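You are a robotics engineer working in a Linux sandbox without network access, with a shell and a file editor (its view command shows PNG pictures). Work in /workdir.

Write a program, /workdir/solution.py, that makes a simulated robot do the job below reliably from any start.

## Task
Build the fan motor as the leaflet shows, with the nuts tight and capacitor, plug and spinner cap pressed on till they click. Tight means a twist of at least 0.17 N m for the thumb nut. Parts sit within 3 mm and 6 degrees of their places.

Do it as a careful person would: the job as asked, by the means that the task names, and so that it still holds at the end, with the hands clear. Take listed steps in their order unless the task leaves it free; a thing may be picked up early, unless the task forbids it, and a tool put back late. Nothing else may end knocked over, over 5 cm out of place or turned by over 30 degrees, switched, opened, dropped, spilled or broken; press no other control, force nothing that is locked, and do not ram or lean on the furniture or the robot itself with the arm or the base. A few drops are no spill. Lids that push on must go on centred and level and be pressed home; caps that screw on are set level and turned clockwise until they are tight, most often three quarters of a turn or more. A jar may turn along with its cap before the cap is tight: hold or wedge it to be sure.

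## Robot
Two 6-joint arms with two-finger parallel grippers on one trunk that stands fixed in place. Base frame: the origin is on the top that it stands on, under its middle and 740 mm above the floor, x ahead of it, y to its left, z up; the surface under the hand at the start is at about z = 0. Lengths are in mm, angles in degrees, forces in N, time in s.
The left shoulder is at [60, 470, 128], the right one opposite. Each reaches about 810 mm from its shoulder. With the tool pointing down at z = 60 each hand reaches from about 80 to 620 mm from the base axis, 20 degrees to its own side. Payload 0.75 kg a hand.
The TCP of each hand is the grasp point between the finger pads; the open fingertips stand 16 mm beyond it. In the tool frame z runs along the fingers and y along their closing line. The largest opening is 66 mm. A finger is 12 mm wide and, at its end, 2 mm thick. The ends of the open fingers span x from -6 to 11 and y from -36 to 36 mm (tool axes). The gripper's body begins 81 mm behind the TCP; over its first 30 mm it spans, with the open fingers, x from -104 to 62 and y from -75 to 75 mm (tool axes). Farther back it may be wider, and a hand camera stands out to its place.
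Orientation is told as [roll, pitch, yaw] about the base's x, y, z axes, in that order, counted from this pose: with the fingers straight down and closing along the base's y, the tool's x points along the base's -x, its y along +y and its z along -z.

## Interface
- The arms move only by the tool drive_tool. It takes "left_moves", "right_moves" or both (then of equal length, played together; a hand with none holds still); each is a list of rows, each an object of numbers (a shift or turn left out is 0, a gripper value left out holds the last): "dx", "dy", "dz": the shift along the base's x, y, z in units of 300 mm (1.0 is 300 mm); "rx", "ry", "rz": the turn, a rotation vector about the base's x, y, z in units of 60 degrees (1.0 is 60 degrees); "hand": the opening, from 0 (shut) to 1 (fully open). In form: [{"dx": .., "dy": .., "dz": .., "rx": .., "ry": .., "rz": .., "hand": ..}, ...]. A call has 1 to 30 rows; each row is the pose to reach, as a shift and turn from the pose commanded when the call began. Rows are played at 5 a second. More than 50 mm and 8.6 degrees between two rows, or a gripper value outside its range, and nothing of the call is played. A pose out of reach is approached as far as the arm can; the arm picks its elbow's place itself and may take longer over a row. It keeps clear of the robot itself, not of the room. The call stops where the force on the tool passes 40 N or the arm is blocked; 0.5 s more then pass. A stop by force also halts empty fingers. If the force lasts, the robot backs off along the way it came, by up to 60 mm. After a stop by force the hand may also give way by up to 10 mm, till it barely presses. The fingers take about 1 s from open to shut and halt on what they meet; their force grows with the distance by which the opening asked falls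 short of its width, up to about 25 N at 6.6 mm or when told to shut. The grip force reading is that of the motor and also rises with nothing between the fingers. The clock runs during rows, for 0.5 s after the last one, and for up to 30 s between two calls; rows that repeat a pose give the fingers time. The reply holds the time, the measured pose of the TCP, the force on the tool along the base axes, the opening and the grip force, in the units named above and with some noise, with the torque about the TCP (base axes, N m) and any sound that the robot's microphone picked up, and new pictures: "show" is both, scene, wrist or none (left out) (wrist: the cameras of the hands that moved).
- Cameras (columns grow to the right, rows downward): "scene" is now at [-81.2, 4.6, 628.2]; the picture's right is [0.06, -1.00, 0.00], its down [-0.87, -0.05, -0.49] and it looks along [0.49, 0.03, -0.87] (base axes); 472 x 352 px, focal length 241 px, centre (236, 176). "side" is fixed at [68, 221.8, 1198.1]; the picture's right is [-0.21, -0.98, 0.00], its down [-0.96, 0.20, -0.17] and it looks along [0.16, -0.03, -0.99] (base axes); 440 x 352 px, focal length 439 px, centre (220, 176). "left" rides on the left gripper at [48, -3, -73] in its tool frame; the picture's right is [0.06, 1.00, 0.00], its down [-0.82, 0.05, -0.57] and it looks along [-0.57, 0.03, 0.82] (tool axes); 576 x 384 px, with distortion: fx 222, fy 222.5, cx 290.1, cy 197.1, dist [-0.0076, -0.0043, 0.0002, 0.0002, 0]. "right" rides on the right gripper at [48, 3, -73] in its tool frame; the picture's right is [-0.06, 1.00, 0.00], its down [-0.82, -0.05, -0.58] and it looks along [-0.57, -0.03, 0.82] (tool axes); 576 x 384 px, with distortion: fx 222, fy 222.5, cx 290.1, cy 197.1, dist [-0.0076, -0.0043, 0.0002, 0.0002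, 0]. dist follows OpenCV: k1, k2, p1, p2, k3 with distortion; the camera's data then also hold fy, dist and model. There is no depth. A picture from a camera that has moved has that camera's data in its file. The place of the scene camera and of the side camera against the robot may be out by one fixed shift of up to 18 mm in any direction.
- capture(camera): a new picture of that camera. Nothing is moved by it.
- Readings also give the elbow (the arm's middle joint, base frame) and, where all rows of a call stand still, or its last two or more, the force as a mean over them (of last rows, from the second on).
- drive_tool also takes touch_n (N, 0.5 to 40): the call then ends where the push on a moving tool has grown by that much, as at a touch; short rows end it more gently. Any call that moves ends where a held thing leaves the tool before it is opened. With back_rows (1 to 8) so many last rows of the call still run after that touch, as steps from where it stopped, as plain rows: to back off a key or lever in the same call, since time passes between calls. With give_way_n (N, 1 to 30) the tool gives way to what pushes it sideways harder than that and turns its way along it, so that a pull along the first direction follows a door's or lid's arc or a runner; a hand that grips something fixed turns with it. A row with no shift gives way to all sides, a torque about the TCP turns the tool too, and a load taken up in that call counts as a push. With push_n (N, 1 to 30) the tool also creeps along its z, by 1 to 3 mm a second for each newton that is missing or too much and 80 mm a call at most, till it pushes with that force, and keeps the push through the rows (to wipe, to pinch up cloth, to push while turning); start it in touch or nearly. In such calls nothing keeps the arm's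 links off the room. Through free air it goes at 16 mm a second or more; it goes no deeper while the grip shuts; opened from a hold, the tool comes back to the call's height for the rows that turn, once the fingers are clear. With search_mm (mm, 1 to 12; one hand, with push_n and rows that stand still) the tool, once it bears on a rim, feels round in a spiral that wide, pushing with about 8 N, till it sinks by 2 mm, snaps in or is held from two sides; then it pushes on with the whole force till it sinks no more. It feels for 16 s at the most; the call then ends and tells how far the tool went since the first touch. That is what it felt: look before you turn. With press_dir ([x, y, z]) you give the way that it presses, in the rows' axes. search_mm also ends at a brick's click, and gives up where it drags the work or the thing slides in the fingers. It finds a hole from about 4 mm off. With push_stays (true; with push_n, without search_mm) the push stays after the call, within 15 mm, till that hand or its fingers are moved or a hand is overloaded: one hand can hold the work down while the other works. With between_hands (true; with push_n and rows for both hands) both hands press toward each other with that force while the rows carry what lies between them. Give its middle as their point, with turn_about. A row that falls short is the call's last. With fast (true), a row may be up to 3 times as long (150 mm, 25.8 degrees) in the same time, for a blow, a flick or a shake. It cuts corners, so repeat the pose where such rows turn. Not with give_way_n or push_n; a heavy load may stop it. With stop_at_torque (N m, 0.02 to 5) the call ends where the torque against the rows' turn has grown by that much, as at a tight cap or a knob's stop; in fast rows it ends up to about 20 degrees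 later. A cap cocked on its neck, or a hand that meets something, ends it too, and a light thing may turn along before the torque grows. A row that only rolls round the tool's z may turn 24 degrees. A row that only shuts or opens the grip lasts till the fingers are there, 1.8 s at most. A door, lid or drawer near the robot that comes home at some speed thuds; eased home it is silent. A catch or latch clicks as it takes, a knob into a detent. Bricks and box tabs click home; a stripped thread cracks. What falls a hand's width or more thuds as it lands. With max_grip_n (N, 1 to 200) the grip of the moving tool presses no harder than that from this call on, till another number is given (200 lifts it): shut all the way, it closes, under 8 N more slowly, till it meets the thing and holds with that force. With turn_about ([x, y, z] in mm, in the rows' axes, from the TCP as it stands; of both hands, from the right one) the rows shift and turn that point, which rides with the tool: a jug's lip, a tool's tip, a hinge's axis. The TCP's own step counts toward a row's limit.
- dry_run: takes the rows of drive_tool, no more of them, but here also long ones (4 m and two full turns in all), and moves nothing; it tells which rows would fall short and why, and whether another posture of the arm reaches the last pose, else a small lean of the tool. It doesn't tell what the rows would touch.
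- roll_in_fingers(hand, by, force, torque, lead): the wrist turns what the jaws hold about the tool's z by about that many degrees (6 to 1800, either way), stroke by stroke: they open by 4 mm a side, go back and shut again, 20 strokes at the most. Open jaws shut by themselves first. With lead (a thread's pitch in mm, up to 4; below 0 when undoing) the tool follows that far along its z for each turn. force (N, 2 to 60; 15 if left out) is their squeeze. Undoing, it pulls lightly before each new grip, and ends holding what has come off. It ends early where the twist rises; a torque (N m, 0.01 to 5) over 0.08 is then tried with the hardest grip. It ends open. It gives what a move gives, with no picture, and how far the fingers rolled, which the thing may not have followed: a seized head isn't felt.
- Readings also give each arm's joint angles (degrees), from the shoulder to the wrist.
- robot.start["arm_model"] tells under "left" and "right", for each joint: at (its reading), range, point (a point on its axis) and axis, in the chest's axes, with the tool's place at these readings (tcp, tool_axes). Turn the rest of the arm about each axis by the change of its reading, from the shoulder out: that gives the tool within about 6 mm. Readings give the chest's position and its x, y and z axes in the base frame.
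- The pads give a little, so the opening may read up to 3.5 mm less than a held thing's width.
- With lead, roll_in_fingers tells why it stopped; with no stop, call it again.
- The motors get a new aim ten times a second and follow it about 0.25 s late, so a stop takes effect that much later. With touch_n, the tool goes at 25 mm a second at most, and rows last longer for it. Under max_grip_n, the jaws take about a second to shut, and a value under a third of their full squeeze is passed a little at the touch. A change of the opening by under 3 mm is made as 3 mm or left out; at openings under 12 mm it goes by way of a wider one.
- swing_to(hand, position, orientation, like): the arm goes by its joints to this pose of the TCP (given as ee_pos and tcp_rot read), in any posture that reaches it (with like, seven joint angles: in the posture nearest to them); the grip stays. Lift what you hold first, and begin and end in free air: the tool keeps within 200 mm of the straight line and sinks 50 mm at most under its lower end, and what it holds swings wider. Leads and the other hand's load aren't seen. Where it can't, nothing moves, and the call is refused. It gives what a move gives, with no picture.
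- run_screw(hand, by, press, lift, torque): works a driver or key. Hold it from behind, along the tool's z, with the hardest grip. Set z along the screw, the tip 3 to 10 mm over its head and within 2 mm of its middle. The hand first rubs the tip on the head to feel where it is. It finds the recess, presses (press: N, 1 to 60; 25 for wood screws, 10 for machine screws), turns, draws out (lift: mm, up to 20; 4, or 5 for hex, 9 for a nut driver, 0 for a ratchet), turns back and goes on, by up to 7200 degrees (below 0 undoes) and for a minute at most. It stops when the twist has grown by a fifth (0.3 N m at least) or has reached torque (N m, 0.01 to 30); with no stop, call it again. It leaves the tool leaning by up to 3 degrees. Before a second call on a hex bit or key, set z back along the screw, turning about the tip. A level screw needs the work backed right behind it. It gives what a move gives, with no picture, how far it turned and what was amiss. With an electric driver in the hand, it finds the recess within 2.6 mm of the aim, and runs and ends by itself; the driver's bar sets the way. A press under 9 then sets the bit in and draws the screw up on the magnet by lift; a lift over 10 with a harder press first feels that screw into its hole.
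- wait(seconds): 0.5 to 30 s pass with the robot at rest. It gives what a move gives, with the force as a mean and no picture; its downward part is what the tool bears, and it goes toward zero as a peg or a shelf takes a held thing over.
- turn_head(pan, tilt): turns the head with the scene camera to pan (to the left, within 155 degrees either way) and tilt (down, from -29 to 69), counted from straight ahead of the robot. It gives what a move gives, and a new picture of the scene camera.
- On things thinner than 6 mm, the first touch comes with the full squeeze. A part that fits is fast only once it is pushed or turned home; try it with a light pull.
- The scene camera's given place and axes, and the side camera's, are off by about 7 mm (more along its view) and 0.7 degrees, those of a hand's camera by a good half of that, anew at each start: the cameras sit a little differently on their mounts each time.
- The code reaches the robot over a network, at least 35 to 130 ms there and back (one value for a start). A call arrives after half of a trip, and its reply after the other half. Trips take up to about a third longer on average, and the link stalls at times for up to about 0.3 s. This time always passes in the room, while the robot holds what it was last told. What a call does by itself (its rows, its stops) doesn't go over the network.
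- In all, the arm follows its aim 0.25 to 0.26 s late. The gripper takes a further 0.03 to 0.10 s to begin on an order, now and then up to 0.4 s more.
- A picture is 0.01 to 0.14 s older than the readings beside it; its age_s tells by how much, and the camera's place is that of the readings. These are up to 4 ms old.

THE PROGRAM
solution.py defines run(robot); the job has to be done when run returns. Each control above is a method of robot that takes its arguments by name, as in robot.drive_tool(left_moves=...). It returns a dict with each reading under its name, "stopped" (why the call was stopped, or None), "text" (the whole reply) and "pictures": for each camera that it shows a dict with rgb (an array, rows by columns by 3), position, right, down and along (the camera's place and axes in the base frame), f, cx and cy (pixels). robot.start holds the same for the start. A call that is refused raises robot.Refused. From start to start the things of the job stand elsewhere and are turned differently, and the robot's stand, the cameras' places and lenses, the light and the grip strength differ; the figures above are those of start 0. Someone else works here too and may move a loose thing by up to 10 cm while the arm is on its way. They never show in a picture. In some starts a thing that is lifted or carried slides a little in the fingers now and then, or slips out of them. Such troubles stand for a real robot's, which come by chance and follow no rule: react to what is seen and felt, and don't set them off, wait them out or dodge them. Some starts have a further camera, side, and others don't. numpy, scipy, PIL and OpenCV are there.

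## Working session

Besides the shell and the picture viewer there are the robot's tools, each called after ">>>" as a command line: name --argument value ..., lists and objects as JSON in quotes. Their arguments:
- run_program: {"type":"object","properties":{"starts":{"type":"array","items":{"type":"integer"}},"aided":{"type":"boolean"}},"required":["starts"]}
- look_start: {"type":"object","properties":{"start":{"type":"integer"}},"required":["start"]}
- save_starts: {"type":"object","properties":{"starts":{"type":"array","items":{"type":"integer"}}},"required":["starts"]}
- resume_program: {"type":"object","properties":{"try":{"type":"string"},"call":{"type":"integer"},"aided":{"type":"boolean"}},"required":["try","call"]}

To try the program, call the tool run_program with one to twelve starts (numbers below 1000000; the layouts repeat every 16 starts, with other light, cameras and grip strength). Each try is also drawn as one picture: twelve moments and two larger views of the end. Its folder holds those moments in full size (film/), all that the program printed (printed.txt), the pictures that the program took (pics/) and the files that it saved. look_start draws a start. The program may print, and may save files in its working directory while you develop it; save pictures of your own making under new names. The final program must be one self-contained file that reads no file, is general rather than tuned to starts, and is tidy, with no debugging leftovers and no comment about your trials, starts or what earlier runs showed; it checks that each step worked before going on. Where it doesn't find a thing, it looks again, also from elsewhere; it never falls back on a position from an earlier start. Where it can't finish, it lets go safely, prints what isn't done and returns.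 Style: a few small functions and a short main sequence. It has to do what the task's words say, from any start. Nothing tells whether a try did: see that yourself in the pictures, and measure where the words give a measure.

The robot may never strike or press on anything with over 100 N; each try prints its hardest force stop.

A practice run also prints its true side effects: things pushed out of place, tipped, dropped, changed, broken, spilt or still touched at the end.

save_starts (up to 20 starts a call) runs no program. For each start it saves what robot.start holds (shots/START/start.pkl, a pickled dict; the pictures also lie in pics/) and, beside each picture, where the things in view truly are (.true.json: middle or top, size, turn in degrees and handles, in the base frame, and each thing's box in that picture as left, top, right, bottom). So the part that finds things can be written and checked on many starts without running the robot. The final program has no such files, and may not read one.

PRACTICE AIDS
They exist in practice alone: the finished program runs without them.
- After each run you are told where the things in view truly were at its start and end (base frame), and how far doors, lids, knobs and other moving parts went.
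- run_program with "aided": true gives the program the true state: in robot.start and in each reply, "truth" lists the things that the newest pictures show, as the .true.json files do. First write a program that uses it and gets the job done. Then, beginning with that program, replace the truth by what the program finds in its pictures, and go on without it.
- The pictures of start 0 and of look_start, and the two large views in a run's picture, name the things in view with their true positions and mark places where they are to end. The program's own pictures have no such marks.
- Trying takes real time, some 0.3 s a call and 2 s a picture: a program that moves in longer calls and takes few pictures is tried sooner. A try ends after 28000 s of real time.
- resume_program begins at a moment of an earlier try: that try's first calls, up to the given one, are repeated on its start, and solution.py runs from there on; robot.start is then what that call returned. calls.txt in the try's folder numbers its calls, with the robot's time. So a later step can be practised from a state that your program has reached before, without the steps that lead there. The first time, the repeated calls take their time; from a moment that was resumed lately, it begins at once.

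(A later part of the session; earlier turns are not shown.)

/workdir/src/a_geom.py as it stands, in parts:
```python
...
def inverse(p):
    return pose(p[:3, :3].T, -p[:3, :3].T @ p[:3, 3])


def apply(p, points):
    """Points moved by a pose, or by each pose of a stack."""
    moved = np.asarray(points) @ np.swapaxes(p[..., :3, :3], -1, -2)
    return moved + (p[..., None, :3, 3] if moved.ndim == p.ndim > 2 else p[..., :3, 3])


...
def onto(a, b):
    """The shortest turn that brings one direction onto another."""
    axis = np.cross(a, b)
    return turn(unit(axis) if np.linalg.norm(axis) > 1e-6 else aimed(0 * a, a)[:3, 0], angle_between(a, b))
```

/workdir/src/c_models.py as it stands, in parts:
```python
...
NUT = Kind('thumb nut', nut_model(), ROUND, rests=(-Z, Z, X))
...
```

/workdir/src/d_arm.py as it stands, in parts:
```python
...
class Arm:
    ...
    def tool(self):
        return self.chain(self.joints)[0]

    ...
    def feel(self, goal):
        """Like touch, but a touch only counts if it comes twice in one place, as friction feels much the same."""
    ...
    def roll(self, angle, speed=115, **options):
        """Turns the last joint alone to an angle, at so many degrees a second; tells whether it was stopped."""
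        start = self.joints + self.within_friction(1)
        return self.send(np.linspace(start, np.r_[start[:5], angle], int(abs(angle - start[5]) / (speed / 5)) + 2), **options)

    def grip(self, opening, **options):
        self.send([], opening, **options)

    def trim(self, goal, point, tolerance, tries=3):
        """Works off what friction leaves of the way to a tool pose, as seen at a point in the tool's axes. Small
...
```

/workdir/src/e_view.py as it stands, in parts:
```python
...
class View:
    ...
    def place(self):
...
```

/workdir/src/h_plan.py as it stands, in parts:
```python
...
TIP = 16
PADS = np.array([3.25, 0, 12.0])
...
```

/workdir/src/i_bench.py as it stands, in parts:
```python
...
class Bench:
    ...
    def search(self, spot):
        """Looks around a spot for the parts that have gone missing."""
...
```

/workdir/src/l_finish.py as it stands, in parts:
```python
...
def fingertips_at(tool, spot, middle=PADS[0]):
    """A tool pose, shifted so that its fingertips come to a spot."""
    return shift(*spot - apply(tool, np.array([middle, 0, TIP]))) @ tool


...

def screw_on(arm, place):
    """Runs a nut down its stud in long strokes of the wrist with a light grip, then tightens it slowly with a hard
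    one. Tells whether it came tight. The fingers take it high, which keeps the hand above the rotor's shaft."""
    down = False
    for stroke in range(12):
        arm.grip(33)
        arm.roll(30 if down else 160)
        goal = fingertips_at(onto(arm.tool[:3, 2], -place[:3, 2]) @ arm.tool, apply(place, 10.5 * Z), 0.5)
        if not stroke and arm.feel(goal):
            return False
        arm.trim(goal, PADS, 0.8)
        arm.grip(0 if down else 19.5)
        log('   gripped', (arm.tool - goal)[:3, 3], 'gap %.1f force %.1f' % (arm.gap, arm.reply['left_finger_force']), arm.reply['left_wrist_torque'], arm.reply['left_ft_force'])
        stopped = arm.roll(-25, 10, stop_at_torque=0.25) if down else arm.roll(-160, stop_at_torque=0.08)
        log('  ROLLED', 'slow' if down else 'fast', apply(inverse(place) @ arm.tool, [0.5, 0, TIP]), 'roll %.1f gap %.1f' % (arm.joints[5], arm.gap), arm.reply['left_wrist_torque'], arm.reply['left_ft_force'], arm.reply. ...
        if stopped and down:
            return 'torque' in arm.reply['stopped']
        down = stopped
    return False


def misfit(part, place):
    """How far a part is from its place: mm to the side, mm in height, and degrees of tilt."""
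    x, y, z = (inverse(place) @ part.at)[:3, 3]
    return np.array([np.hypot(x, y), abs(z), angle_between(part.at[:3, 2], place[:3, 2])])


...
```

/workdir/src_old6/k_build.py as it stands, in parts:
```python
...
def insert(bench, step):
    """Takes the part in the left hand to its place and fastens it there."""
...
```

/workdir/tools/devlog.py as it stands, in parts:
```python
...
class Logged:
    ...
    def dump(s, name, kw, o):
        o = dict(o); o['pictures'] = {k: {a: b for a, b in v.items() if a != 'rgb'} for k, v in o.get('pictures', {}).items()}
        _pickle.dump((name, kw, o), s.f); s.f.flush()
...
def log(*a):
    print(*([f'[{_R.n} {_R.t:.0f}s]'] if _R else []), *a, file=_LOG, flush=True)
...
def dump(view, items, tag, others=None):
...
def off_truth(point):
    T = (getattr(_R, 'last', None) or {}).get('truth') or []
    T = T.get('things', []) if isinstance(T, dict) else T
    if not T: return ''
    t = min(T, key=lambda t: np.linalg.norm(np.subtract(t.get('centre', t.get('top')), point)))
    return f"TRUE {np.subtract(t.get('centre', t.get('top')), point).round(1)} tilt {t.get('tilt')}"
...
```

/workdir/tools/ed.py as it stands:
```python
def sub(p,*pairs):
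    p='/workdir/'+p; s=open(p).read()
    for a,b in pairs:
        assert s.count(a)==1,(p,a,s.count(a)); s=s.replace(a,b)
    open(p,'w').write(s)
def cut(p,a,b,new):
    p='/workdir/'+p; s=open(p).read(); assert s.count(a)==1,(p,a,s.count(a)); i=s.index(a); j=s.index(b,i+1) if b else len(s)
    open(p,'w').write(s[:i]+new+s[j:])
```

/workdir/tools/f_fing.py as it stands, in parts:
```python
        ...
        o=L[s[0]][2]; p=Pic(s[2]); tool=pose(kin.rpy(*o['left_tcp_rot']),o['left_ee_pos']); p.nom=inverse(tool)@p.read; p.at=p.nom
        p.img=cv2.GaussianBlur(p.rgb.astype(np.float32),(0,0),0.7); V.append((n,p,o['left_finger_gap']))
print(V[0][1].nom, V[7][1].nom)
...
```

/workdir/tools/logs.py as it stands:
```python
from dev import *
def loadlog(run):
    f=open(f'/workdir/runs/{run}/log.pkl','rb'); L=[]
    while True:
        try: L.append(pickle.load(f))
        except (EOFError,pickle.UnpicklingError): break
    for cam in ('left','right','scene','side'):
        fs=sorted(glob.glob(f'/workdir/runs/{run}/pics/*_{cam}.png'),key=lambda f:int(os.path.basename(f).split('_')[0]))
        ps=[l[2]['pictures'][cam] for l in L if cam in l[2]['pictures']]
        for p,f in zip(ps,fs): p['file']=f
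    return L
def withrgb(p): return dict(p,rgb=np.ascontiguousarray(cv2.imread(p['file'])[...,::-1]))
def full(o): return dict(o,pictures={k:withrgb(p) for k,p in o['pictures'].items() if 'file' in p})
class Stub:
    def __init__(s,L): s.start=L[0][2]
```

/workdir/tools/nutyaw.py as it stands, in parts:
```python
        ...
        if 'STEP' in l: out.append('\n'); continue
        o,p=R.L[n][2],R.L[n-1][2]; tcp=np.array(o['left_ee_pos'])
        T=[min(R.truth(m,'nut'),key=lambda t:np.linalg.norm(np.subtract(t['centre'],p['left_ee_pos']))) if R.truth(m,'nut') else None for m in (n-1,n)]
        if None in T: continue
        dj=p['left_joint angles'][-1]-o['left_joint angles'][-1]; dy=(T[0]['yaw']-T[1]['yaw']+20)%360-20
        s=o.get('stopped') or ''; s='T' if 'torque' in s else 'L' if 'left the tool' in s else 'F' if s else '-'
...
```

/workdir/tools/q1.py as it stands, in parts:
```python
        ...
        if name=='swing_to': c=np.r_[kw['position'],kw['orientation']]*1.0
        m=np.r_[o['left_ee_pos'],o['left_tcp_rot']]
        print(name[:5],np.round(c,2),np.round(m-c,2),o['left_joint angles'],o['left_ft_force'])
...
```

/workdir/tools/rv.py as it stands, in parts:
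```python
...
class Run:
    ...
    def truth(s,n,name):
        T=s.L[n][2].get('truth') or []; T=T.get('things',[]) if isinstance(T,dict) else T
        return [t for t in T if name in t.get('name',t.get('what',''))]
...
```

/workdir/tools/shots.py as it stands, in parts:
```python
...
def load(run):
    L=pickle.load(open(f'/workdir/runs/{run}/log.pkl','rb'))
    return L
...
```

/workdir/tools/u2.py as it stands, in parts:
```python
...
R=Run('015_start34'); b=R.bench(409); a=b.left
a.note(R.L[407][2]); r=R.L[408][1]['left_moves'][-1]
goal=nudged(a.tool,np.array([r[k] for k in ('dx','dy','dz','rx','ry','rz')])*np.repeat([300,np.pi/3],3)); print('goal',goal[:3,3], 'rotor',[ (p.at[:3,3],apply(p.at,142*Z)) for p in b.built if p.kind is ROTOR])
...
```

```bash
cd /workdir; grep -l roll_in_fingers exp/*.py src_old*/*.py | head; python3 - <<'E'
import sys; sys.path.insert(0,'tools')
from rv import *
R=Run('018_start52')
for n in list(range(663,741)):
    name,kw,o=R.L[n]
    t=min(R.truth(n,'nut'),key=lambda t:np.linalg.norm(np.subtract(t['centre'],o['left_ee_pos'])))
    rows=kw['left_moves']
    if 'stop_at_torque' in kw or ('hand' in rows[-1] and rows[-1]['hand']<0.4):
      print(n,len(rows),kw.get('stop_at_torque',''),o['left_ee_pos'],np.round(o['left_tcp_rot']),'F',np.round(o['left_ft_force']),'T',o['left_wrist_torque'],'gap',o['left_finger_gap'],'J6',o['left_joint angles'][-1],(o.get('stopped') or '').split(': ')[-1][:14],t['centre'],t['yaw'],t['tilt'])
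E
```

```text
src_old2/k_build.py
src_old4/k_build.py
src_old5/k_build.py
src_old6/k_build.py
src_old7/l_finish.py
663 2  [273.5, 130.9, 123.8] [ -1.   0. 100.] F [-1.  2. -0.] T [-0.11, -0.08, 0.0] gap 20.9 J6 158.7  [276.0, 138.0, 105.0] -57.0 0
664 15 0.08 [272.9, 130.0, 123.5] [ -1.   1. 141.] F [-1.  3.  1.] T [-0.14, -0.09, 0.02] gap 20.9 J6 -160.1  [276.0, 138.0, 104.0] -14.0 0
667 2  [273.4, 130.1, 123.4] [ -1.   0. 100.] F [-1.  3. -0.] T [-0.11, -0.02, -0.02] gap 21.1 J6 159.0  [276.0, 138.0, 104.0] -14.0 0
668 15 0.08 [274.1, 130.5, 123.5] [-1. -1. 55.] F [-2.  2.  0.] T [-0.12, -0.07, -0.08] gap 21.3 J6 113.4 the torque gre [276.0, 138.0, 104.0] -58.0 0
674 2  [276.5, 128.9, 126.3] [ -1.   1. -27.] F [-4.  4.  0.] T [-0.2, -0.03, -0.06] gap 21.3 J6 29.7  [276.0, 138.0, 104.0] -58.0 0
675 29 0.25 [275.2, 128.9, 126.6] [ -3.   1. -82.] F [-6.  5.  2.] T [0.08, 0.0, 0.01] gap 21.8 J6 -25.5  [276.0, 138.0, 104.0] -74.0 0
681 2  [273.3, 130.3, 123.4] [ -2.   2. 102.] F [ 3. -5. -0.] T [-0.03, -0.05, 0.0] gap 22.4 J6 161.1  [276.0, 138.0, 104.0] -74.0 0
682 16 0.08 [282.7, 135.3, 123.2] [   2.    2. -164.] F [ 2. -2. -2.] T [0.06, 0.08, -0.02] gap 20.7 J6 -106.5 the held thing [276.0, 138.0, 104.0] -74.0 0
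688 2  [273.7, 129.6, 125.7] [  1.  -3. -64.] F [-0.  1.  5.] T [0.04, 0.14, 0.02] gap 20.2 J6 -5.6  [276.0, 138.0, 104.0] 5.0 0
689 12 0.25 [273.6, 129.5, 125.6] [  2.  -2. -84.] F [-2.  4.  2.] T [-0.11, 0.04, 0.03] gap 20.2 J6 -25.6  [276.0, 138.0, 104.0] -15.0 0
693 2  [273.3, 131.6, 125.3] [ -1.   2. 100.] F [-0.  2.  0.] T [-0.1, -0.1, 0.0] gap 21.3 J6 158.3  [276.0, 138.0, 104.0] -13.0 0
694 15 0.08 [276.4, 132.4, 125.5] [-2. -1. 45.] F [-1.  2.  1.] T [-0.09, -0.01, -0.04] gap 22.0 J6 103.0 the torque gre [276.0, 138.0, 104.0] -52.0 0
704 2  [272.9, 131.7, 124.3] [ -3.   0. 101.] F [-1.  3.  3.] T [0.02, -0.01, 0.02] gap 21.1 J6 161.4  [276.0, 138.0, 104.0] -52.0 0
705 16 0.08 [280.8, 135.8, 124.8] [   2.    4. -148.] F [ 0. -1. -1.] T [0.06, 0.07, 0.01] gap 18.7 J6 -88.9 the held thing [276.0, 138.0, 104.0] -63.0 0
710 2  [274.1, 128.8, 123.5] [  1.  -1. -31.] F [-1.  5.  1.] T [-0.06, -0.1, -0.03] gap 22.0 J6 28.3  [276.0, 138.0, 104.0] 20.0 0
711 29 0.25 [273.6, 128.4, 123.2] [  1.   0. -85.] F [-3.  6.  0.] T [0.03, -0.16, 0.03] gap 21.8 J6 -25.6  [276.0, 138.0, 104.0] -32.0 0
717 2  [273.6, 127.4, 125.0] [-2. -1. 99.] F [-1.  5.  4.] T [0.08, 0.06, 0.0] gap 22.2 J6 159.3  [276.0, 138.0, 104.0] -32.0 0
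718 15 0.08 [263.5, 125.8, 125.0] [ 2. -0.  1.] F [-2.  4.  1.] T [-0.07, -0.02, 0.03] gap 19.4 J6 60.8 the held thing [276.0, 138.0, 104.0] -52.0 0
724 2  [274.6, 129.9, 124.7] [ -1.  -2. -30.] F [0. 0. 5.] T [-0.08, -0.07, 0.02] gap 20.5 J6 27.3  [276.0, 138.0, 104.0] -52.0 0
725 28 0.25 [273.8, 133.4, 124.3] [  0.  -1. -83.] F [-6. 11.  5.] T [0.03, -0.06, 0.13] gap 21.1 J6 -25.6  [276.0, 138.0, 104.0] -76.0 0
730 2  [273.7, 130.9, 124.7] [ -1.   2. 101.] F [ 3. -3.  1.] T [-0.16, -0.11, -0.02] gap 22.4 J6 158.9  [276.0, 138.0, 104.0] -76.0 0
731 15 0.08 [274.6, 131.8, 124.8] [-2.  1. 65.] F [-2.  2.  0.] T [-0.08, -0.06, -0.03] gap 22.4 J6 122.8 the torque gre [276.0, 138.0, 104.0] -76.0 0
737 2  [275.1, 129.3, 125.8] [ -1.  -1. -28.] F [-3.  4. -0.] T [-0.03, -0.07, 0.03] gap 21.8 J6 29.8  [276.0, 138.0, 104.0] -76.0 0
738 29 0.25 [274.0, 131.8, 125.2] [ -0.  -0. -82.] F [-7. 11.  8.] T [0.07, 0.03, 0.35] gap 21.8 J6 -24.3  [276.0, 138.0, 104.0] -81.0 0
```

```bash
cd /workdir; cp -r src src_old8; python3 - <<'E'
import sys; sys.path.insert(0,'tools')
from ed import *
cut('src/l_finish.py','def screw_on(arm, place):','def misfit(', '''def round_nut(arm, place, height):
    """The tool's pose, turned as it is, with the fingertips beside a nut and so far above its foot."""
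    return fingertips_at(onto(arm.tool[:3, 2], -place[:3, 2]) @ arm.tool, apply(place, height * Z), 0.5)


def take_nut(arm, place, angle, height, opening):
    """Takes a new hold on a nut, with the wrist at an angle. The hand rolls high, where it clears the rotor's shaft."""
    arm.grip(33)
    arm.trim(round_nut(arm, place, 10), PADS, 2.5)
    arm.roll(angle)
    arm.trim(round_nut(arm, place, height), PADS, 0.8)
    arm.grip(opening)
    log('   gripped', (arm.tool - round_nut(arm, place, height))[:3, 3], 'gap %.1f force %.1f' % (arm.gap, arm.reply['left_finger_force']), arm.reply['left_wrist_torque'], arm.reply['left_ft_force'])


def tighten(arm, place):
    """Twists a nut with a deep, hard grip across the way to the shaft; tells whether it came tight."""
    x, y = (inverse(place) @ arm.tool)[:2, 0]
    take_nut(arm, place, (arm.joints[5] - np.degrees(np.arctan2(y, x)) + 160) % 180 - 90, 6, 0)
    tight = arm.roll(arm.joints[5] - 45, 10, stop_at_torque=0.19) and 'torque' in arm.reply['stopped']
    log('  ROLLED slow', apply(inverse(place) @ arm.tool, [0.5, 0, TIP]), 'roll %.1f gap %.1f' % (arm.joints[5], arm.gap), arm.reply['left_wrist_torque'], arm.reply['left_ft_force'], arm.reply.get('heard'), off_truth(apply(place, NUT.middle)))
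    if tight:
        arm.roll(arm.joints[5] - 16, 10, stop_at_torque=0.27)
        log('  ROLLED more', apply(inverse(place) @ arm.tool, [0.5, 0, TIP]), 'roll %.1f gap %.1f' % (arm.joints[5], arm.gap), arm.reply['left_wrist_torque'], arm.reply['left_ft_force'], arm.reply.get('heard'), off_truth(apply(place, NUT.middle)))
    return tight


def screw_on(arm, place):
    """Runs a nut down its stud in long strokes of the wrist with a light grip; tells whether it came tight."""
    arm.grip(33)
    arm.roll(160)
    if arm.feel(round_nut(arm, place, 10)):
        return False
    for _ in range(10):
        take_nut(arm, place, 160, 10, 18.7)
        down = arm.roll(-160, stop_at_torque=0.08)
        log('  ROLLED fast', apply(inverse(place) @ arm.tool, [0.5, 0, TIP]), 'roll %.1f gap %.1f' % (arm.joints[5], arm.gap), arm.reply['left_wrist_torque'], arm.reply['left_ft_force'], arm.reply.get('heard'), off_truth(apply(place, NUT.middle)))
        if down and (tighten(arm, place) or tighten(arm, place)):
            return True
    return False


''')
E
for s in 53 55 49; do echo == $s; awk '/STEP 14/{f=1} /STEP 15/{f=0} f' runs/018_start$s/dev.txt | grep -v -E "trim off|base share|spot|fitting|plans|over rim" | cut -c1-170 | head -46; done
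```

```text
== 53
[1279 2854s] STEP 14 plug cpu 264
[1279 2854s]  plan plug [112.59 135.8    6.35] move right cost 6.3 lean 52 width 24 tool tilt 37
[1283 2877s]    refit plug q 1.16 [0.95 0.95] [0.95 3.32 0.39 0.99 0.09 0.4 ]
[1287 2883s]    at grip [-0.09 -0.66 -0.57 -0.15 -0.05  0.96] push 2.9
[1288 2884s]    gripped gap 22.9 (width 24.0) force 32.3
[1289 2886s]    hold plug gap 22.9 len 376 [0.5] [ 0.72  0.19 -4.37 -0.07  0.89  0.68] TRUE [ 91.4 -23.6 -27.9] tilt 90
[1289 2886s]   put plug cost 1.7840972309480478 at [260.   -24.    11.85] axis [0. 0. 1.]
[1292 2899s]    hold plug gap 22.9 len 379 [0.45] [ 0.6  -0.42 -0.36  0.68  0.75  0.61] TRUE [-45.7 134.6 -34.5] tilt 90
[1295 2903s]    down [ 1.87  1.1   1.41  0.49 -0.12 -0.12] push 1.1
[1297 2906s]    refit plug q 0.71 [0.39 0.37] [ 0.72 -0.1   0.42  0.21 -0.1  -0.16]
[1297 2906s]  plan plug [262.55 -23.17  26.27] direct left cost 0.4 lean 8 width 24 tool tilt 8
[1301 2928s]    refit plug q 1.02 [0.77 0.76] [-0.12  0.01 -0.08 -0.17 -0.14 -0.25]
[1304 2932s]    at grip [-0.82 -0.17 -0.58  0.34  0.4   0.08] push -0.6
[1305 2933s]    gripped gap 22.9 (width 24.0) force 32.0
[1306 2935s]    hold plug gap 22.9 len 333 [0.41] [-0.97 -0.02  0.24  1.32  0.88  0.11] TRUE [-52.  133.3 -46.4] tilt 90
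[1308 2946s]    hold plug gap 22.9 len 333 [0.55] [ 0.27  0.34 -0.19 -0.53 -0.47  0.19] TRUE [ -0.8 -48.7  -6.7] tilt 2
[1312 2952s]   dipped 9 [ 1.24  2.19  8.63 -0.07  0.29 -0.03] push 15.2
[1312 2952s]  PECK plug (0, 0) height 8.6 blocked -0.4
[1313 2953s]    hold plug gap 22.9 len 333 [0.53] [-0.13 -0.26  0.14  0.57 -0.11  0.1 ] TRUE [ -2.7 -54.4   0.1] tilt 2
[1317 2958s]   dipped 9 [ 1.38 -0.23  8.08 -0.13 -0.07 -0.32] push 11.7
[1317 2958s]  PECK plug (-1.1, 0) height 8.1 blocked -0.9
[1318 2960s]    hold plug gap 22.9 len 330 [0.55] [-0.01 -0.29 -0.03  0.65 -0.05  0.08] TRUE [ -3.3 -51.1   0.4] tilt 2
[1322 2965s]   dipped 9 [ 0.65 -0.13  8.51 -0.41 -0.22  0.47] push 12.8
[1322 2965s]  PECK plug (1.1, 0) height 8.5 blocked -0.5
[1323 2966s]    hold plug gap 22.9 len 328 [0.54] [-0.1   0.4  -0.03 -0.87 -0.16  0.12] TRUE [ -1.5 -50.   -0.4] tilt 2
[1327 2971s]   dipped 9 [ 0.36  0.22  8.47 -0.33 -0.28  0.43] push 11.4
[1327 2971s]  PECK plug (-0.5, 0.8) height 8.5 blocked -0.5
[1328 2973s]    hold plug gap 22.9 len 333 [0.54] [ 0.23  0.25 -0.03 -0.5   0.35 -0.24] TRUE [ -1.  -51.9  -0.2] tilt 2
[1334 2980s]   dipped 9 [ 1.23  1.84  8.01 -0.56 -0.18 -0.36] push 12.6
[1334 2980s]  PECK plug (-0.5, -0.8) height 8.0 blocked -1.0
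[1335 2981s]    hold plug gap 22.9 len 331 [0.59] [-0.17  0.02  0.03 -0.1  -0.29 -0.02] TRUE [ -4.2 -55.6  -1.2] tilt 2
[1339 2987s]   dipped 9 [ 0.3   0.17  8.02 -0.36 -0.18  0.16] push 13.7
[1339 2987s]  PECK plug (-2, 0) height 8.0 blocked -1.0
[1340 2988s]    hold plug gap 22.9 len 333 [0.55] [ 0.09  0.42  0.04 -0.79  0.19 -0.51] TRUE [  0.6 -54.3   0.9] tilt 2
[1346 2996s]   dipped 9 [-0.19  1.13  8.31 -1.06  0.87  0.67] push 11.0
[1346 2996s]  PECK plug (0, 0) height 8.3 blocked -0.7
[1347 2997s]    hold plug gap 22.9 len 331 [0.55] [-0.04 -0.47 -0.03  0.95 -0.11  0.39] TRUE [ -2.7 -52.2  -0.8] tilt 2
[1353 3005s]   dipped 9 [ 0.62  0.25  8.22 -0.45  0.24  0.18] push 12.1
[1353 3005s]  PECK plug (2, 0) height 8.2 blocked -0.8
[1354 3006s]    hold plug gap 22.9 len 329 [0.55] [-0.06 -0.07  0.09  0.15  0.01  0.1 ] TRUE [ -2.3 -50.5   0.6] tilt 2
[1360 3014s]   dipped 9 [ 0.4   1.    8.47 -0.72  0.88  0.83] push 10.8
[1360 3014s]  PECK plug (0.5, 1.2) height 8.5 blocked -0.5
[1361 3015s]    hold plug gap 22.9 len 330 [0.52] [ 0.13  0.22 -0.11 -0.43  0.08 -0.1 ] TRUE [ -1.8 -51.5  -0.5] tilt 2
[1365 3020s]   dipped 9 [-0.75  0.06  8.25 -0.52  0.47  0.35] push 12.7
[1365 3020s]  PECK plug (0.5, -1.2) height 8.2 blocked -0.8
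[1366 3022s]    hold plug gap 22.9 len 333 [0.56] [-0.05 -0.07  0.    0.13 -0.06  0.06] TRUE [ -1.2 -51.3   0.4] tilt 2
== 55
[850 2086s] STEP 14 plug cpu 216
[850 2086s]  plan plug [105.16  74.55   6.33] move left cost 9.5 lean 90 width 24 tool tilt 0
[852 2100s]    refit plug q 0.95 [1.35 1.33] [-0.37  0.4   0.23  0.17 -0.27 -0.28]
[852 2100s] MISHAP the plug lies the other way round None
[852 2100s]  plan plug [104.89  74.91   6.54] move left cost 9.3 lean 90 width 24 tool tilt 0
[853 2108s]    refit plug q 1.32 [0.97 1.  ] [ 0.13  0.09  0.07  0.22 -0.3  -0.28]
[855 2112s]    at grip [-0.26 -1.02 -0.62  0.33 -0.   -0.33] push 2.0
[856 2113s]    gripped gap 22.7 (width 24.0) force 32.0
[857 2115s]    hold plug gap 22.7 len 392 [0.57] [-0.02  0.24 -0.29  0.57 -1.16  0.13] TRUE [122.3  98.1 -29.5] tilt 90
[857 2115s]   put plug cost 6.419537585987279 at [124.   174.     5.75] axis [-1.  0.  0.]
[858 2122s]    hold plug gap 22.7 len 392 [0.47] [-0.02  0.16 -0.17 -0.66 -0.66 -0.46] TRUE [117.3  -2.2 -13.6] tilt 90
[861 2126s]    down [ 0.41 -0.17  0.67 -0.33 -0.15 -0.17] push 3.2
[863 2129s]    refit plug q 1.30 [0.95 0.98] [-0.14  0.1   0.58 -0.07 -0.38 -0.13]
[863 2129s]  plan plug [110.27 174.01   6.23] move left cost 4.6 lean 45 width 24 tool tilt 45
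[864 2138s]    refit plug q 1.00 [0.88 0.82] [ 1.77 -0.84 -0.02  0.05 -0.29 -1.01]
[868 2144s]    at grip [ 0.01  0.06 -0.99 -0.07 -0.2  -0.08] push 7.1
[869 2145s]    gripped gap 23.0 (width 24.0) force 31.6
[870 2147s]    hold plug gap 23.0 len 320 [0.47] [-0.17 -0.26 -0.96  1.05  0.21  0.57] TRUE [116.3  -2.1 -28.9] tilt 90
[870 2147s]   put plug cost 0.7049012159855569 at [110.   174.    -0.15] axis [0. 0. 1.]
[872 2157s]    hold plug gap 23.0 len 321 [0.56] [ 0.7  -0.26 -0.43  0.34  1.12  0.67] TRUE [118.2  -1.9 -21.7] tilt 90
[875 2160s]    down [ 0.92 -0.56  1.02 -0.4  -0.07 -0.29] push -0.5
[877 2164s]    refit plug q 1.14 [0.9  0.88] [-0.05  0.53  0.44  0.43  0.22 -0.61]
[877 2164s]  plan plug [110.91 173.96  14.29] direct left cost 0.1 lean 0 width 24 tool tilt 0
[878 2168s]    refit plug q 1.03 [0.87 0.9 ] [ 0.04 -1.04 -0.17 -0.42 -0.22 -0.09]
[881 2172s]    at grip [-0.35 -0.82  0.97  0.03  0.11  0.79] push -1.0
[882 2174s]    gripped gap 23.0 (width 24.0) force 31.6
[883 2175s]    hold plug gap 23.0 len 343 [0.34] [-0.84  0.68  0.48 -0.78  0.05  0.53] TRUE [116.4  -0.5 -36.9] tilt 90
[885 2185s]    hold plug gap 22.7 len 347 [0.46] [ 0.19 -0.59 -0.64  1.55 -0.79 -0.09] TRUE [  3.  -53.   -5.2] tilt 1
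[890 2191s]   dipped 9 [-0.41 -0.01  8.61  0.01  0.31 -0.39] push 13.5
[890 2191s]  PECK plug (0, 0) height 8.6 blocked -0.4
[891 2192s]    hold plug gap 22.7 len 347 [0.48] [ 0.22 -0.1  -0.13  0.19  0.39  0.44] TRUE [  3.9 -52.    1.1] tilt 1
[894 2197s]   dipped 9 [ 0.21 -0.09  8.63  0.18 -0.01 -0.18] push 13.7
[894 2197s]  PECK plug (-1.1, 0) height 8.6 blocked -0.4
[895 2198s]    hold plug gap 22.7 len 348 [0.46] [-0.14 -0.39 -0.01  0.81 -0.26  0.25] TRUE [  1.8 -52.5   0.1] tilt 1
[899 2203s]   dipped 9 [ 0.83  0.26  8.75 -0.3  -0.21 -0.15] push 12.5
[899 2203s]  PECK plug (1.1, 0) height 8.8 blocked -0.2
[900 2205s]    hold plug gap 22.7 len 348 [0.49] [ 0.19  0.85 -0.19 -1.72  0.12 -0.55] TRUE [  3.6 -52.   -0.2] tilt 1
[906 2212s]   dipped 9 [ 0.08  0.71  8.58 -0.12 -0.05 -0.33] push 12.4
[906 2212s]  PECK plug (-0.5, 0.8) height 8.6 blocked -0.4
[907 2213s]    hold plug gap 22.7 len 347 [0.46] [-0.19  0.62  0.17 -1.4  -0.2  -0.6 ] TRUE [  5.2 -54.5   0.8] tilt 1
[910 2217s]   dipped 9 [-0.97  0.22  8.72  0.14  0.28 -0.2 ] push 12.4
[910 2217s]  PECK plug (-0.5, -0.8) height 8.7 blocked -0.3
[911 2218s]    hold plug gap 22.7 len 350 [0.48] [ 0.06 -0.25 -0.07  0.5   0.01  0.17] TRUE [  3.1 -53.1  -0.6] tilt 1
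[915 2224s]   dipped 9 [-0.22 -0.05  8.62 -0.24 -0.   -0.1 ] push 11.1
[915 2224s]  PECK plug (-2, 0) height 8.6 blocked -0.4
[916 2225s]    hold plug gap 22.7 len 350 [0.49] [-0.05 -0.16  0.07  0.32 -0.01  0.08] TRUE [  3.6 -55.    0.1] tilt 1
== 49
[800 1964s] STEP 14 plug cpu 171
[800 1964s]  plan plug [141.03  59.82   5.21] move left cost 6.1 lean 45 width 24 tool tilt 45
[802 1978s]    refit plug q 0.92 [0.81 0.81] [ 0.54 -0.49  0.4   0.11  0.04  0.53]
[807 1985s]    at grip [ 0.83  0.1  -0.72  0.08  0.   -1.37] push 2.7
[808 1986s]    gripped gap 23.0 (width 24.0) force 27.9
[809 1988s]    hold plug gap 23.0 len 313 [0.48] [-0.6  -0.13 -0.15  0.65 -0.1  -0.07] TRUE [132.5  28.8  65.6] tilt 0
[809 1988s]   put plug cost 0.9781122420926692 at [116.   162.    -0.15] axis [ 0. -0.  1.]
[811 1998s]    hold plug gap 22.9 len 305 [0.48] [-1.4   0.25  1.01 -0.02 -0.73 -1.12] TRUE [168.  -32.2  23. ] tilt 1
[814 2002s]    down [ 0.74 -0.2  -0.64 -0.07 -0.06 -0.01] push 0.1
[816 2005s]    refit plug q 1.22 [0.99 0.98] [-0.21  0.05  0.17  0.62  0.02  0.21]
[816 2005s]  plan plug [116.52 161.72  14.02] direct left cost 0.3 lean 8 width 24 tool tilt 8
[817 2009s]    refit plug q 0.95 [0.8  0.74] [ 0.07 -0.06 -0.06 -0.25 -0.05 -0.42]
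[819 2013s]    at grip [-0.11  0.19  0.26 -0.21 -0.01  0.39] push 2.5
[820 2014s]    gripped gap 22.9 (width 24.0) force 27.9
[821 2016s]    hold plug gap 22.9 len 330 [0.36] [-0.6   0.27  1.32 -0.44  0.11 -0.18] TRUE [159.7  10.3  57.8] tilt 0
[822 2020s]    STOP stopped in row 14 (left hand): the held thing left the tool; the commanded pose is now the measured one
[822 2020s]   mishap the plug slipped out of the fingers
[822 2020s] MISHAP the plug slipped out of the fingers [143.94 160.34 162.92]
[869 2227s]    STOP stopped in row 12 (right hand): the force on the tool passed its limit at 52 N (the readings are from after the stop); the commanded pose is now the m
[870 2228s] MISHAP the hand met something on its way None
[908 2388s] INVENTORY 4 missing ['plug']
[943 2548s] INVENTORY 4 missing ['plug']
[979 2706s]    STOP stopped in row 10 (right hand): the force on the tool passed its limit at 61 N (the readings are from after the stop); the commanded pose is now the m
[980 2708s] MISHAP the hand met something on its way None
[1019 2870s] INVENTORY 4 missing ['plug']
[1059 3051s] INVENTORY 4 missing ['plug']
[1098 3221s] INVENTORY 4 missing ['plug']
[1098 3221s] UNFINISHED no plug was found
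```

```bash
cd /workdir; cat tools/ds.py | head -20; for r in runs/018_start* runs/015_start*; do echo $r $(grep -E "PECK (plug|capac)" $r/dev.txt | awk '{print $4, $(NF-1), $NF}' | sed -E 's/ [0-9.-]+ IN/+/; s/ blocked .*/-/; s/plug/p/; s/capacitor/c/' | tr -d '\n'); done; python3 tools/ds.py 018 53 1306 1320 hold 4
```

```text
# montage of dump pictures by call number: ds.py RUN START lo hi [tags regex] [cols] [scale]
import sys,re,glob,cv2,numpy as np
sys.path.insert(0,'/workdir/tools'); from mont import mont
def dumps(run,st):
    L=[l for l in open(f'/workdir/runs/{run}_start{st}/dev.txt') if re.search(r'\]\s+(base share|guide |SEEN|refit|hold )',l)]
    F=sorted(glob.glob(f'/workdir/runs/{run}_start{st}/d_*.jpg'),key=lambda f:int(f.split('/')[-1].split('_')[1]))
    return [(int(l[1:].split()[0]),f,l) for l,f in zip(L,F)]
if __name__=='__main__':
    run,st,lo,hi=sys.argv[1:5]; tags=sys.argv[5] if len(sys.argv)>5 else '.'; cols=int(sys.argv[6]) if len(sys.argv)>6 else 4; sc=float(sys.argv[7]) if len(sys.argv)>7 else 1
    F=[f for n,f,l in dumps(run,st) if int(lo)<=n<=int(hi) and re.search(tags,f.split('/')[-1])][:24]
    mont(F,'/workdir/view/m.png',cols,sc,labels=['']*len(F)); print(len(F))
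runs/018_start45 p-p+c-c-c-c+
runs/018_start46
runs/018_start47
runs/018_start48 p+c-c+
runs/018_start49 c-c+
runs/018_start50 p+c-c-c-c-c-c-c-c-c-c-c-c-c-c-c+
runs/018_start52 p-p+c-c-c-c-c-c-c+
runs/018_start53 p-p-p-p-p-p-p-p-p-p-p+c+
runs/018_start55 p-p-p-p-p-p-p-p-p-p-p-p-p+c-c+
runs/018_start57 p-p+c-c-c-c-c-c-c-c+c-c-c-c-c-c-c-c-c-c-c-c-c-c-c-c-c+c-c+
runs/018_start58 p+c-c-c-c-c-c-c-c-c-c-c-c-c-c-c-c-c-c-c-c-
runs/018_start59 p-p-p-p-p-p-p-p-p+c-c-c-c-c+
runs/015_start32 p-p-p-p-p-p-p+c-c-c-c-c-c+
runs/015_start33
runs/015_start34
runs/015_start36 p-p-p-p-p-p-p+c-c-c-c-c+
runs/015_start37
runs/015_start38
runs/015_start39 p-p-p-p-p+p-p-p-p-p-p-p-p-p-p-p-p-p-p-p-p-p-p-p-p-
runs/015_start40
runs/015_start41 c+
runs/015_start42 p-p-p-p-p-p-p-p-p-p-p-p-p+c-c+
runs/015_start43 p-p-p-p-p-p+c-c+
runs/015_start44
4
```

View /workdir/view/m.png

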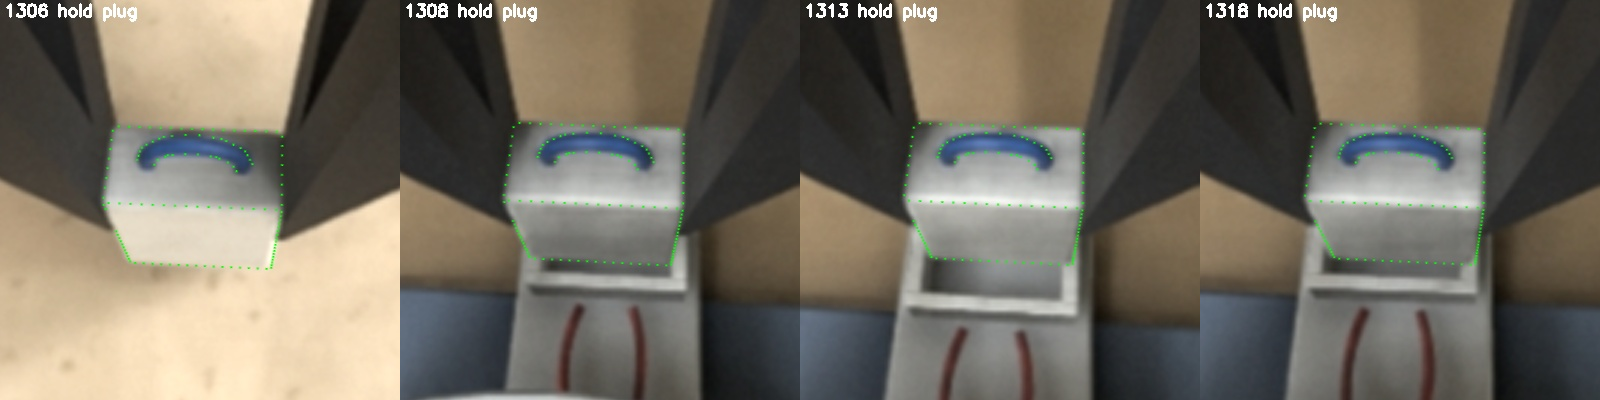

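```bash
cd /workdir; grep -l search_mm exp/*.py src_old*/*.py | tr '\n' ' '; grep -l "search_mm" runs/*/solution.py | cut -d/ -f2 | cut -d_ -f1 | uniq -c
```

```text
exp/e4.py src_old2/k_build.py src_old4/d_arm.py src_old5/d_arm.py src_old6/d_arm.py       2 005
      6 008
      4 009
      1 010
      8 012
     10 014
```

```bash
cd /workdir; cat > tools/pecks.py <<'E'
from rv import *
import collections
rows=collections.defaultdict(list)
for run in sys.argv[1:]:
  for d in sorted(glob.glob(f'/workdir/runs/{run}_start*')):
    L=open(d+'/dev.txt').read().split('\n'); over=None; first=True
    for i,l in enumerate(L):
        v=lambda l:np.array(re.search(r'\] .*?\[(.*?)\]',l)[1].split(),float)
        if 'over rim' in l: over=v(l)
        if 'dipped' in l: dip=v(l)
        m=re.search(r'PECK (.*) \((.*)\) height (\S+) (\w+)',l)
        if m: rows[m[1]].append((d[-2:],m[2],over,dip,m[4]=='IN'))
for k,r in rows.items(): print(k,len(r),'pecks, in',sum(x[4] for x in r), 'first-peck in %d/%d'%(sum(x[4] for x in r if x[1]=='0, 0'),sum(x[1]=='0, 0' for x in r)))
import pickle; pickle.dump(dict(rows),open('/tmp/pecks.pkl','wb'))
E
python3 tools/pecks.py 018
```

```text
bearing 22 pecks, in 22 first-peck in 22/22
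stator yoke 15 pecks, in 12 first-peck in 10/12
red pole 38 pecks, in 23 first-peck in 13/23
yellow pole 40 pecks, in 24 first-peck in 15/24
rotor 11 pecks, in 11 first-peck in 11/11
spacer 10 pecks, in 10 first-peck in 10/10
end shield 10 pecks, in 10 first-peck in 10/10
thumb nut 335 pecks, in 39 first-peck in 29/95
plug 42 pecks, in 9 first-peck in 4/14
capacitor 85 pecks, in 11 first-peck in 3/22
drive collar 16 pecks, in 10 first-peck in 6/10
impeller 59 pecks, in 46 first-peck in 44/48
spinner cap 4 pecks, in 4 first-peck in 4/4
```

```bash
cd /workdir; python3 - <<'E'
import pickle,numpy as np
np.set_printoptions(precision=1,suppress=True,linewidth=200)
R=pickle.load(open('/tmp/pecks.pkl','rb'))
import matplotlib
E
python3 - <<'E'
import pickle,numpy as np
np.set_printoptions(precision=1,suppress=True,linewidth=200)
R=pickle.load(open('/tmp/pecks.pkl','rb'))
for k in ('plug','capacitor'):
    print(k); last=None
    for st,peck,over,dip,ok in R[k]:
        if st!=last: print('\n',st,end=' '); last=st
        print(('IN' if ok else '')+'(%s)[%.1f,%.1f|%.1f y%.1f]'%(peck.replace(' ',''),dip[0],dip[1],dip[2],dip[5]),end=' ')
    print()
E
grep -n "search_mm" -B8 -A8 src_old6/d_arm.py | head -50
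```

```text
plug

 45 (0,0)[0.2,0.1|9.0 y0.1] IN(-1.1,0)[-0.0,-0.9|5.3 y-0.0] 
 48 IN(0,0)[-0.2,0.5|5.2 y-0.1] 
 50 IN(0,0)[-0.6,0.7|5.6 y0.9] 
 52 (0,0)[0.1,-0.1|8.5 y-0.5] IN(-1.1,0)[0.3,-0.8|5.4 y0.2] 
 53 (0,0)[1.2,2.2|8.6 y-0.0] (-1.1,0)[1.4,-0.2|8.1 y-0.3] (1.1,0)[0.7,-0.1|8.5 y0.5] (-0.5,0.8)[0.4,0.2|8.5 y0.4] (-0.5,-0.8)[1.2,1.8|8.0 y-0.4] (-2,0)[0.3,0.2|8.0 y0.2] (0,0)[-0.2,1.1|8.3 y0.7] (2,0)[0.6,0.2|8.2 y0.2] (0.5,1.2)[0.4,1.0|8.5 y0.8] (0.5,-1.2)[-0.8,0.1|8.2 y0.3] IN(0,0)[-0.7,1.0|5.1 y0.3] 
 55 (0,0)[-0.4,-0.0|8.6 y-0.4] (-1.1,0)[0.2,-0.1|8.6 y-0.2] (1.1,0)[0.8,0.3|8.8 y-0.1] (-0.5,0.8)[0.1,0.7|8.6 y-0.3] (-0.5,-0.8)[-1.0,0.2|8.7 y-0.2] (-2,0)[-0.2,-0.1|8.6 y-0.1] (0,0)[-0.5,-0.0|8.3 y-0.1] (2,0)[-0.5,0.2|8.4 y-0.5] (0.5,1.2)[-0.7,-0.2|8.7 y0.3] (0.5,-1.2)[-0.1,-0.8|8.7 y0.2] (0,0)[0.6,-0.4|9.0 y-0.3] (-1.1,0)[-0.5,0.0|8.3 y-0.2] IN(1.1,0)[0.1,1.4|5.7 y0.1] 
 57 (0,0)[-1.9,0.2|8.3 y-0.1] IN(-1.1,0)[-0.2,-0.7|6.2 y0.0] 
 58 IN(0,0)[-0.4,0.4|5.0 y0.3] 
 59 (0,0)[1.6,-0.5|10.0 y-0.4] (-1.1,0)[0.4,0.1|9.8 y0.3] (1.1,0)[0.1,-0.0|9.3 y-0.3] (-0.5,0.8)[0.2,0.5|9.2 y-0.4] (-0.5,-0.8)[-0.5,-0.6|9.4 y-0.3] (-2,0)[0.2,-0.8|9.0 y-0.1] (0,0)[1.4,-0.7|9.3 y-0.3] (2,0)[0.5,-0.3|9.0 y-0.1] IN(0.5,1.2)[0.6,1.2|6.5 y-0.1] 
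capacitor

 45 (0,0)[0.6,0.9|8.6 y0.3] (-1.1,0)[-0.1,0.1|7.7 y0.2] (1.1,0)[0.7,-0.2|8.2 y-0.0] IN(-0.5,0.8)[-0.6,-0.1|5.4 y-0.0] 
 48 (0,0)[0.6,-0.2|8.2 y-0.1] IN(-1.1,0)[0.1,1.1|6.6 y-0.0] 
 49 (0,0)[0.1,0.1|7.8 y0.2] IN(-1.1,0)[0.1,0.9|6.5 y0.1] 
 50 (0,0)[2.4,-9.0|34.8 y0.4] (-1.1,0)[1.4,-8.5|33.1 y0.3] (1.1,0)[2.8,-10.5|30.4 y0.9] (-0.5,0.8)[3.6,-12.3|29.3 y1.2] (-0.5,-0.8)[2.3,-13.2|28.9 y0.8] (-2,0)[3.4,-14.0|28.8 y0.8] (0,0)[2.6,-11.9|29.1 y0.2] (2,0)[2.3,-9.2|29.2 y-0.0] (0.5,1.2)[3.5,-10.7|28.4 y-0.1] (0.5,-1.2)[0.7,-7.8|30.3 y0.7] (0,0)[-1.5,2.4|9.3 y0.1] (-1.1,0)[-0.4,1.9|8.8 y0.1] (1.1,0)[-0.5,2.1|8.9 y-0.2] (-0.5,0.8)[0.4,1.5|8.3 y-0.4] IN(-0.5,-0.8)[0.8,0.2|6.1 y-0.0] 
 52 (0,0)[0.2,0.6|8.2 y-0.3] (-1.1,0)[0.4,0.1|7.7 y0.1] (1.1,0)[-0.4,0.4|7.9 y-0.4] (-0.5,0.8)[-0.3,-0.4|7.7 y-0.3] (-0.5,-0.8)[0.0,0.4|7.4 y0.3] (-2,0)[-0.5,-0.3|7.1 y0.5] IN(0,0)[0.2,-0.6|6.7 y0.1] 
 53 IN(0,0)[0.2,-0.7|5.9 y0.4] 
 55 (0,0)[0.1,-1.1|7.9 y-0.2] IN(-1.1,0)[-0.2,0.8|6.9 y0.3] 
 57 (0,0)[0.7,-1.4|7.4 y-0.2] (-1.1,0)[-0.0,0.1|8.3 y-0.1] (1.1,0)[-0.3,2.0|7.8 y0.2] (-0.5,0.8)[0.1,2.0|7.8 y0.0] (-0.5,-0.8)[-0.3,0.2|9.4 y0.1] (-2,0)[0.3,-0.6|8.5 y0.4] (0,0)[-0.5,-0.4|7.9 y0.1] IN(2,0)[0.4,-1.9|6.8 y0.1] (0,0)[1.5,-0.5|8.5 y-0.7] (-1.1,0)[-0.5,1.2|8.9 y-0.4] (1.1,0)[-0.5,2.7|8.3 y0.2] (-0.5,0.8)[-0.7,-0.4|13.4 y1.0] (-0.5,-0.8)[-1.4,0.2|16.9 y-0.1] (-2,0)[0.5,-0.1|8.2 y-0.1] (0,0)[0.6,-2.2|9.2 y0.3] (2,0)[0.9,-2.4|9.2 y0.2] (0.5,1.2)[-0.4,0.7|8.9 y0.1] (0.5,-1.2)[-0.2,1.4|8.2 y-0.1] (0,0)[2.3,-3.3|9.4 y0.1] (-1.1,0)[0.7,-0.8|9.1 y0.1] (1.1,0)[-0.1,1.2|7.2 y0.5] (-0.5,0.8)[0.8,0.3|9.0 y0.9] (-0.5,-0.8)[-0.1,0.9|8.5 y0.4] (-2,0)[-1.6,0.3|8.4 y0.1] IN(0,0)[0.5,0.9|6.9 y0.7] (0,0)[0.2,0.6|7.4 y-0.1] IN(-1.1,0)[-0.9,2.1|2.0 y-0.3] 
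 58 (0,0)[-0.3,1.0|7.4 y0.1] (-1.1,0)[1.0,-0.1|8.2 y-0.1] (1.1,0)[0.7,-0.2|7.5 y-0.2] (-0.5,0.8)[-0.1,1.6|7.8 y-0.2] (-0.5,-0.8)[0.5,0.2|7.6 y0.1] (-2,0)[0.3,-0.7|7.6 y-0.2] (0,0)[0.1,-0.3|7.4 y0.2] (2,0)[-1.1,0.3|7.7 y-0.2] (0.5,1.2)[0.2,-0.7|8.2 y-0.1] (0.5,-1.2)[-2.2,1.5|7.5 y0.3] (0,0)[-1.1,-0.2|7.9 y0.2] (-1.1,0)[0.7,-0.1|7.7 y-0.3] (1.1,0)[1.1,0.5|7.9 y-0.1] (-0.5,0.8)[0.1,0.1|7.6 y-0.1] (-0.5,-0.8)[0.0,2.1|7.5 y-0.1] (-2,0)[-0.7,0.5|8.3 y-0.1] (0,0)[-0.7,0.1|7.8 y0.1] (2,0)[-0.7,0.4|7.8 y-0.3] (0.5,1.2)[-4.7,8.0|7.1 y0.1] (0.5,-1.2)[-2.6,7.6|7.4 y0.4] 
 59 (0,0)[1.6,-0.3|7.3 y-0.1] (-1.1,0)[0.4,0.0|7.0 y0.1] (1.1,0)[0.8,0.3|7.5 y-0.1] (-0.5,0.8)[0.9,0.2|7.6 y-0.0] IN(-0.5,-0.8)[0.7,0.1|6.3 y0.1] 
149-            if not self.touch(goal):
150-                return False
151-            if np.linalg.norm((self.tool - before)[:3, 3]) < 2.5:
152-                break
153-        return True
154-
155-    def seek(self, way, width, force):
156-        """Feels for the opening near where the load bears on a rim, and pushes on into it."""
157:        self.send([], push_n=force, search_mm=width, press_dir=way.tolist())
158-
159-    def circle(self, point, centre, radii, depth, **options):
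160-        """Leads a point of the tool round a centre at these radii, by the wrist alone, which rocks a little too. The
161-        shoulder meanwhile bears down by so many mm."""
162-        tool, pivots, axes = self.chain(self.joints)
163-        here, angles = apply(tool, point), RANDOM.uniform(0, 7) + np.arange(len(radii)) * np.pi / 5
164-        offsets = np.c_[(centre - here)[:2] + radii[:, None] * np.c_[np.cos(angles), np.sin(angles)], radii * np.sin(1.7 * angles) / 130]
165-        turns = np.degrees(np.linalg.solve(twist(pivots, axes, here)[[0, 1, 5], 3:], offsets.T)).TTraceback (most recent call last):
  File "<stdin>", line 4, in <module>
ModuleNotFoundError: No module named 'matplotlib'
```

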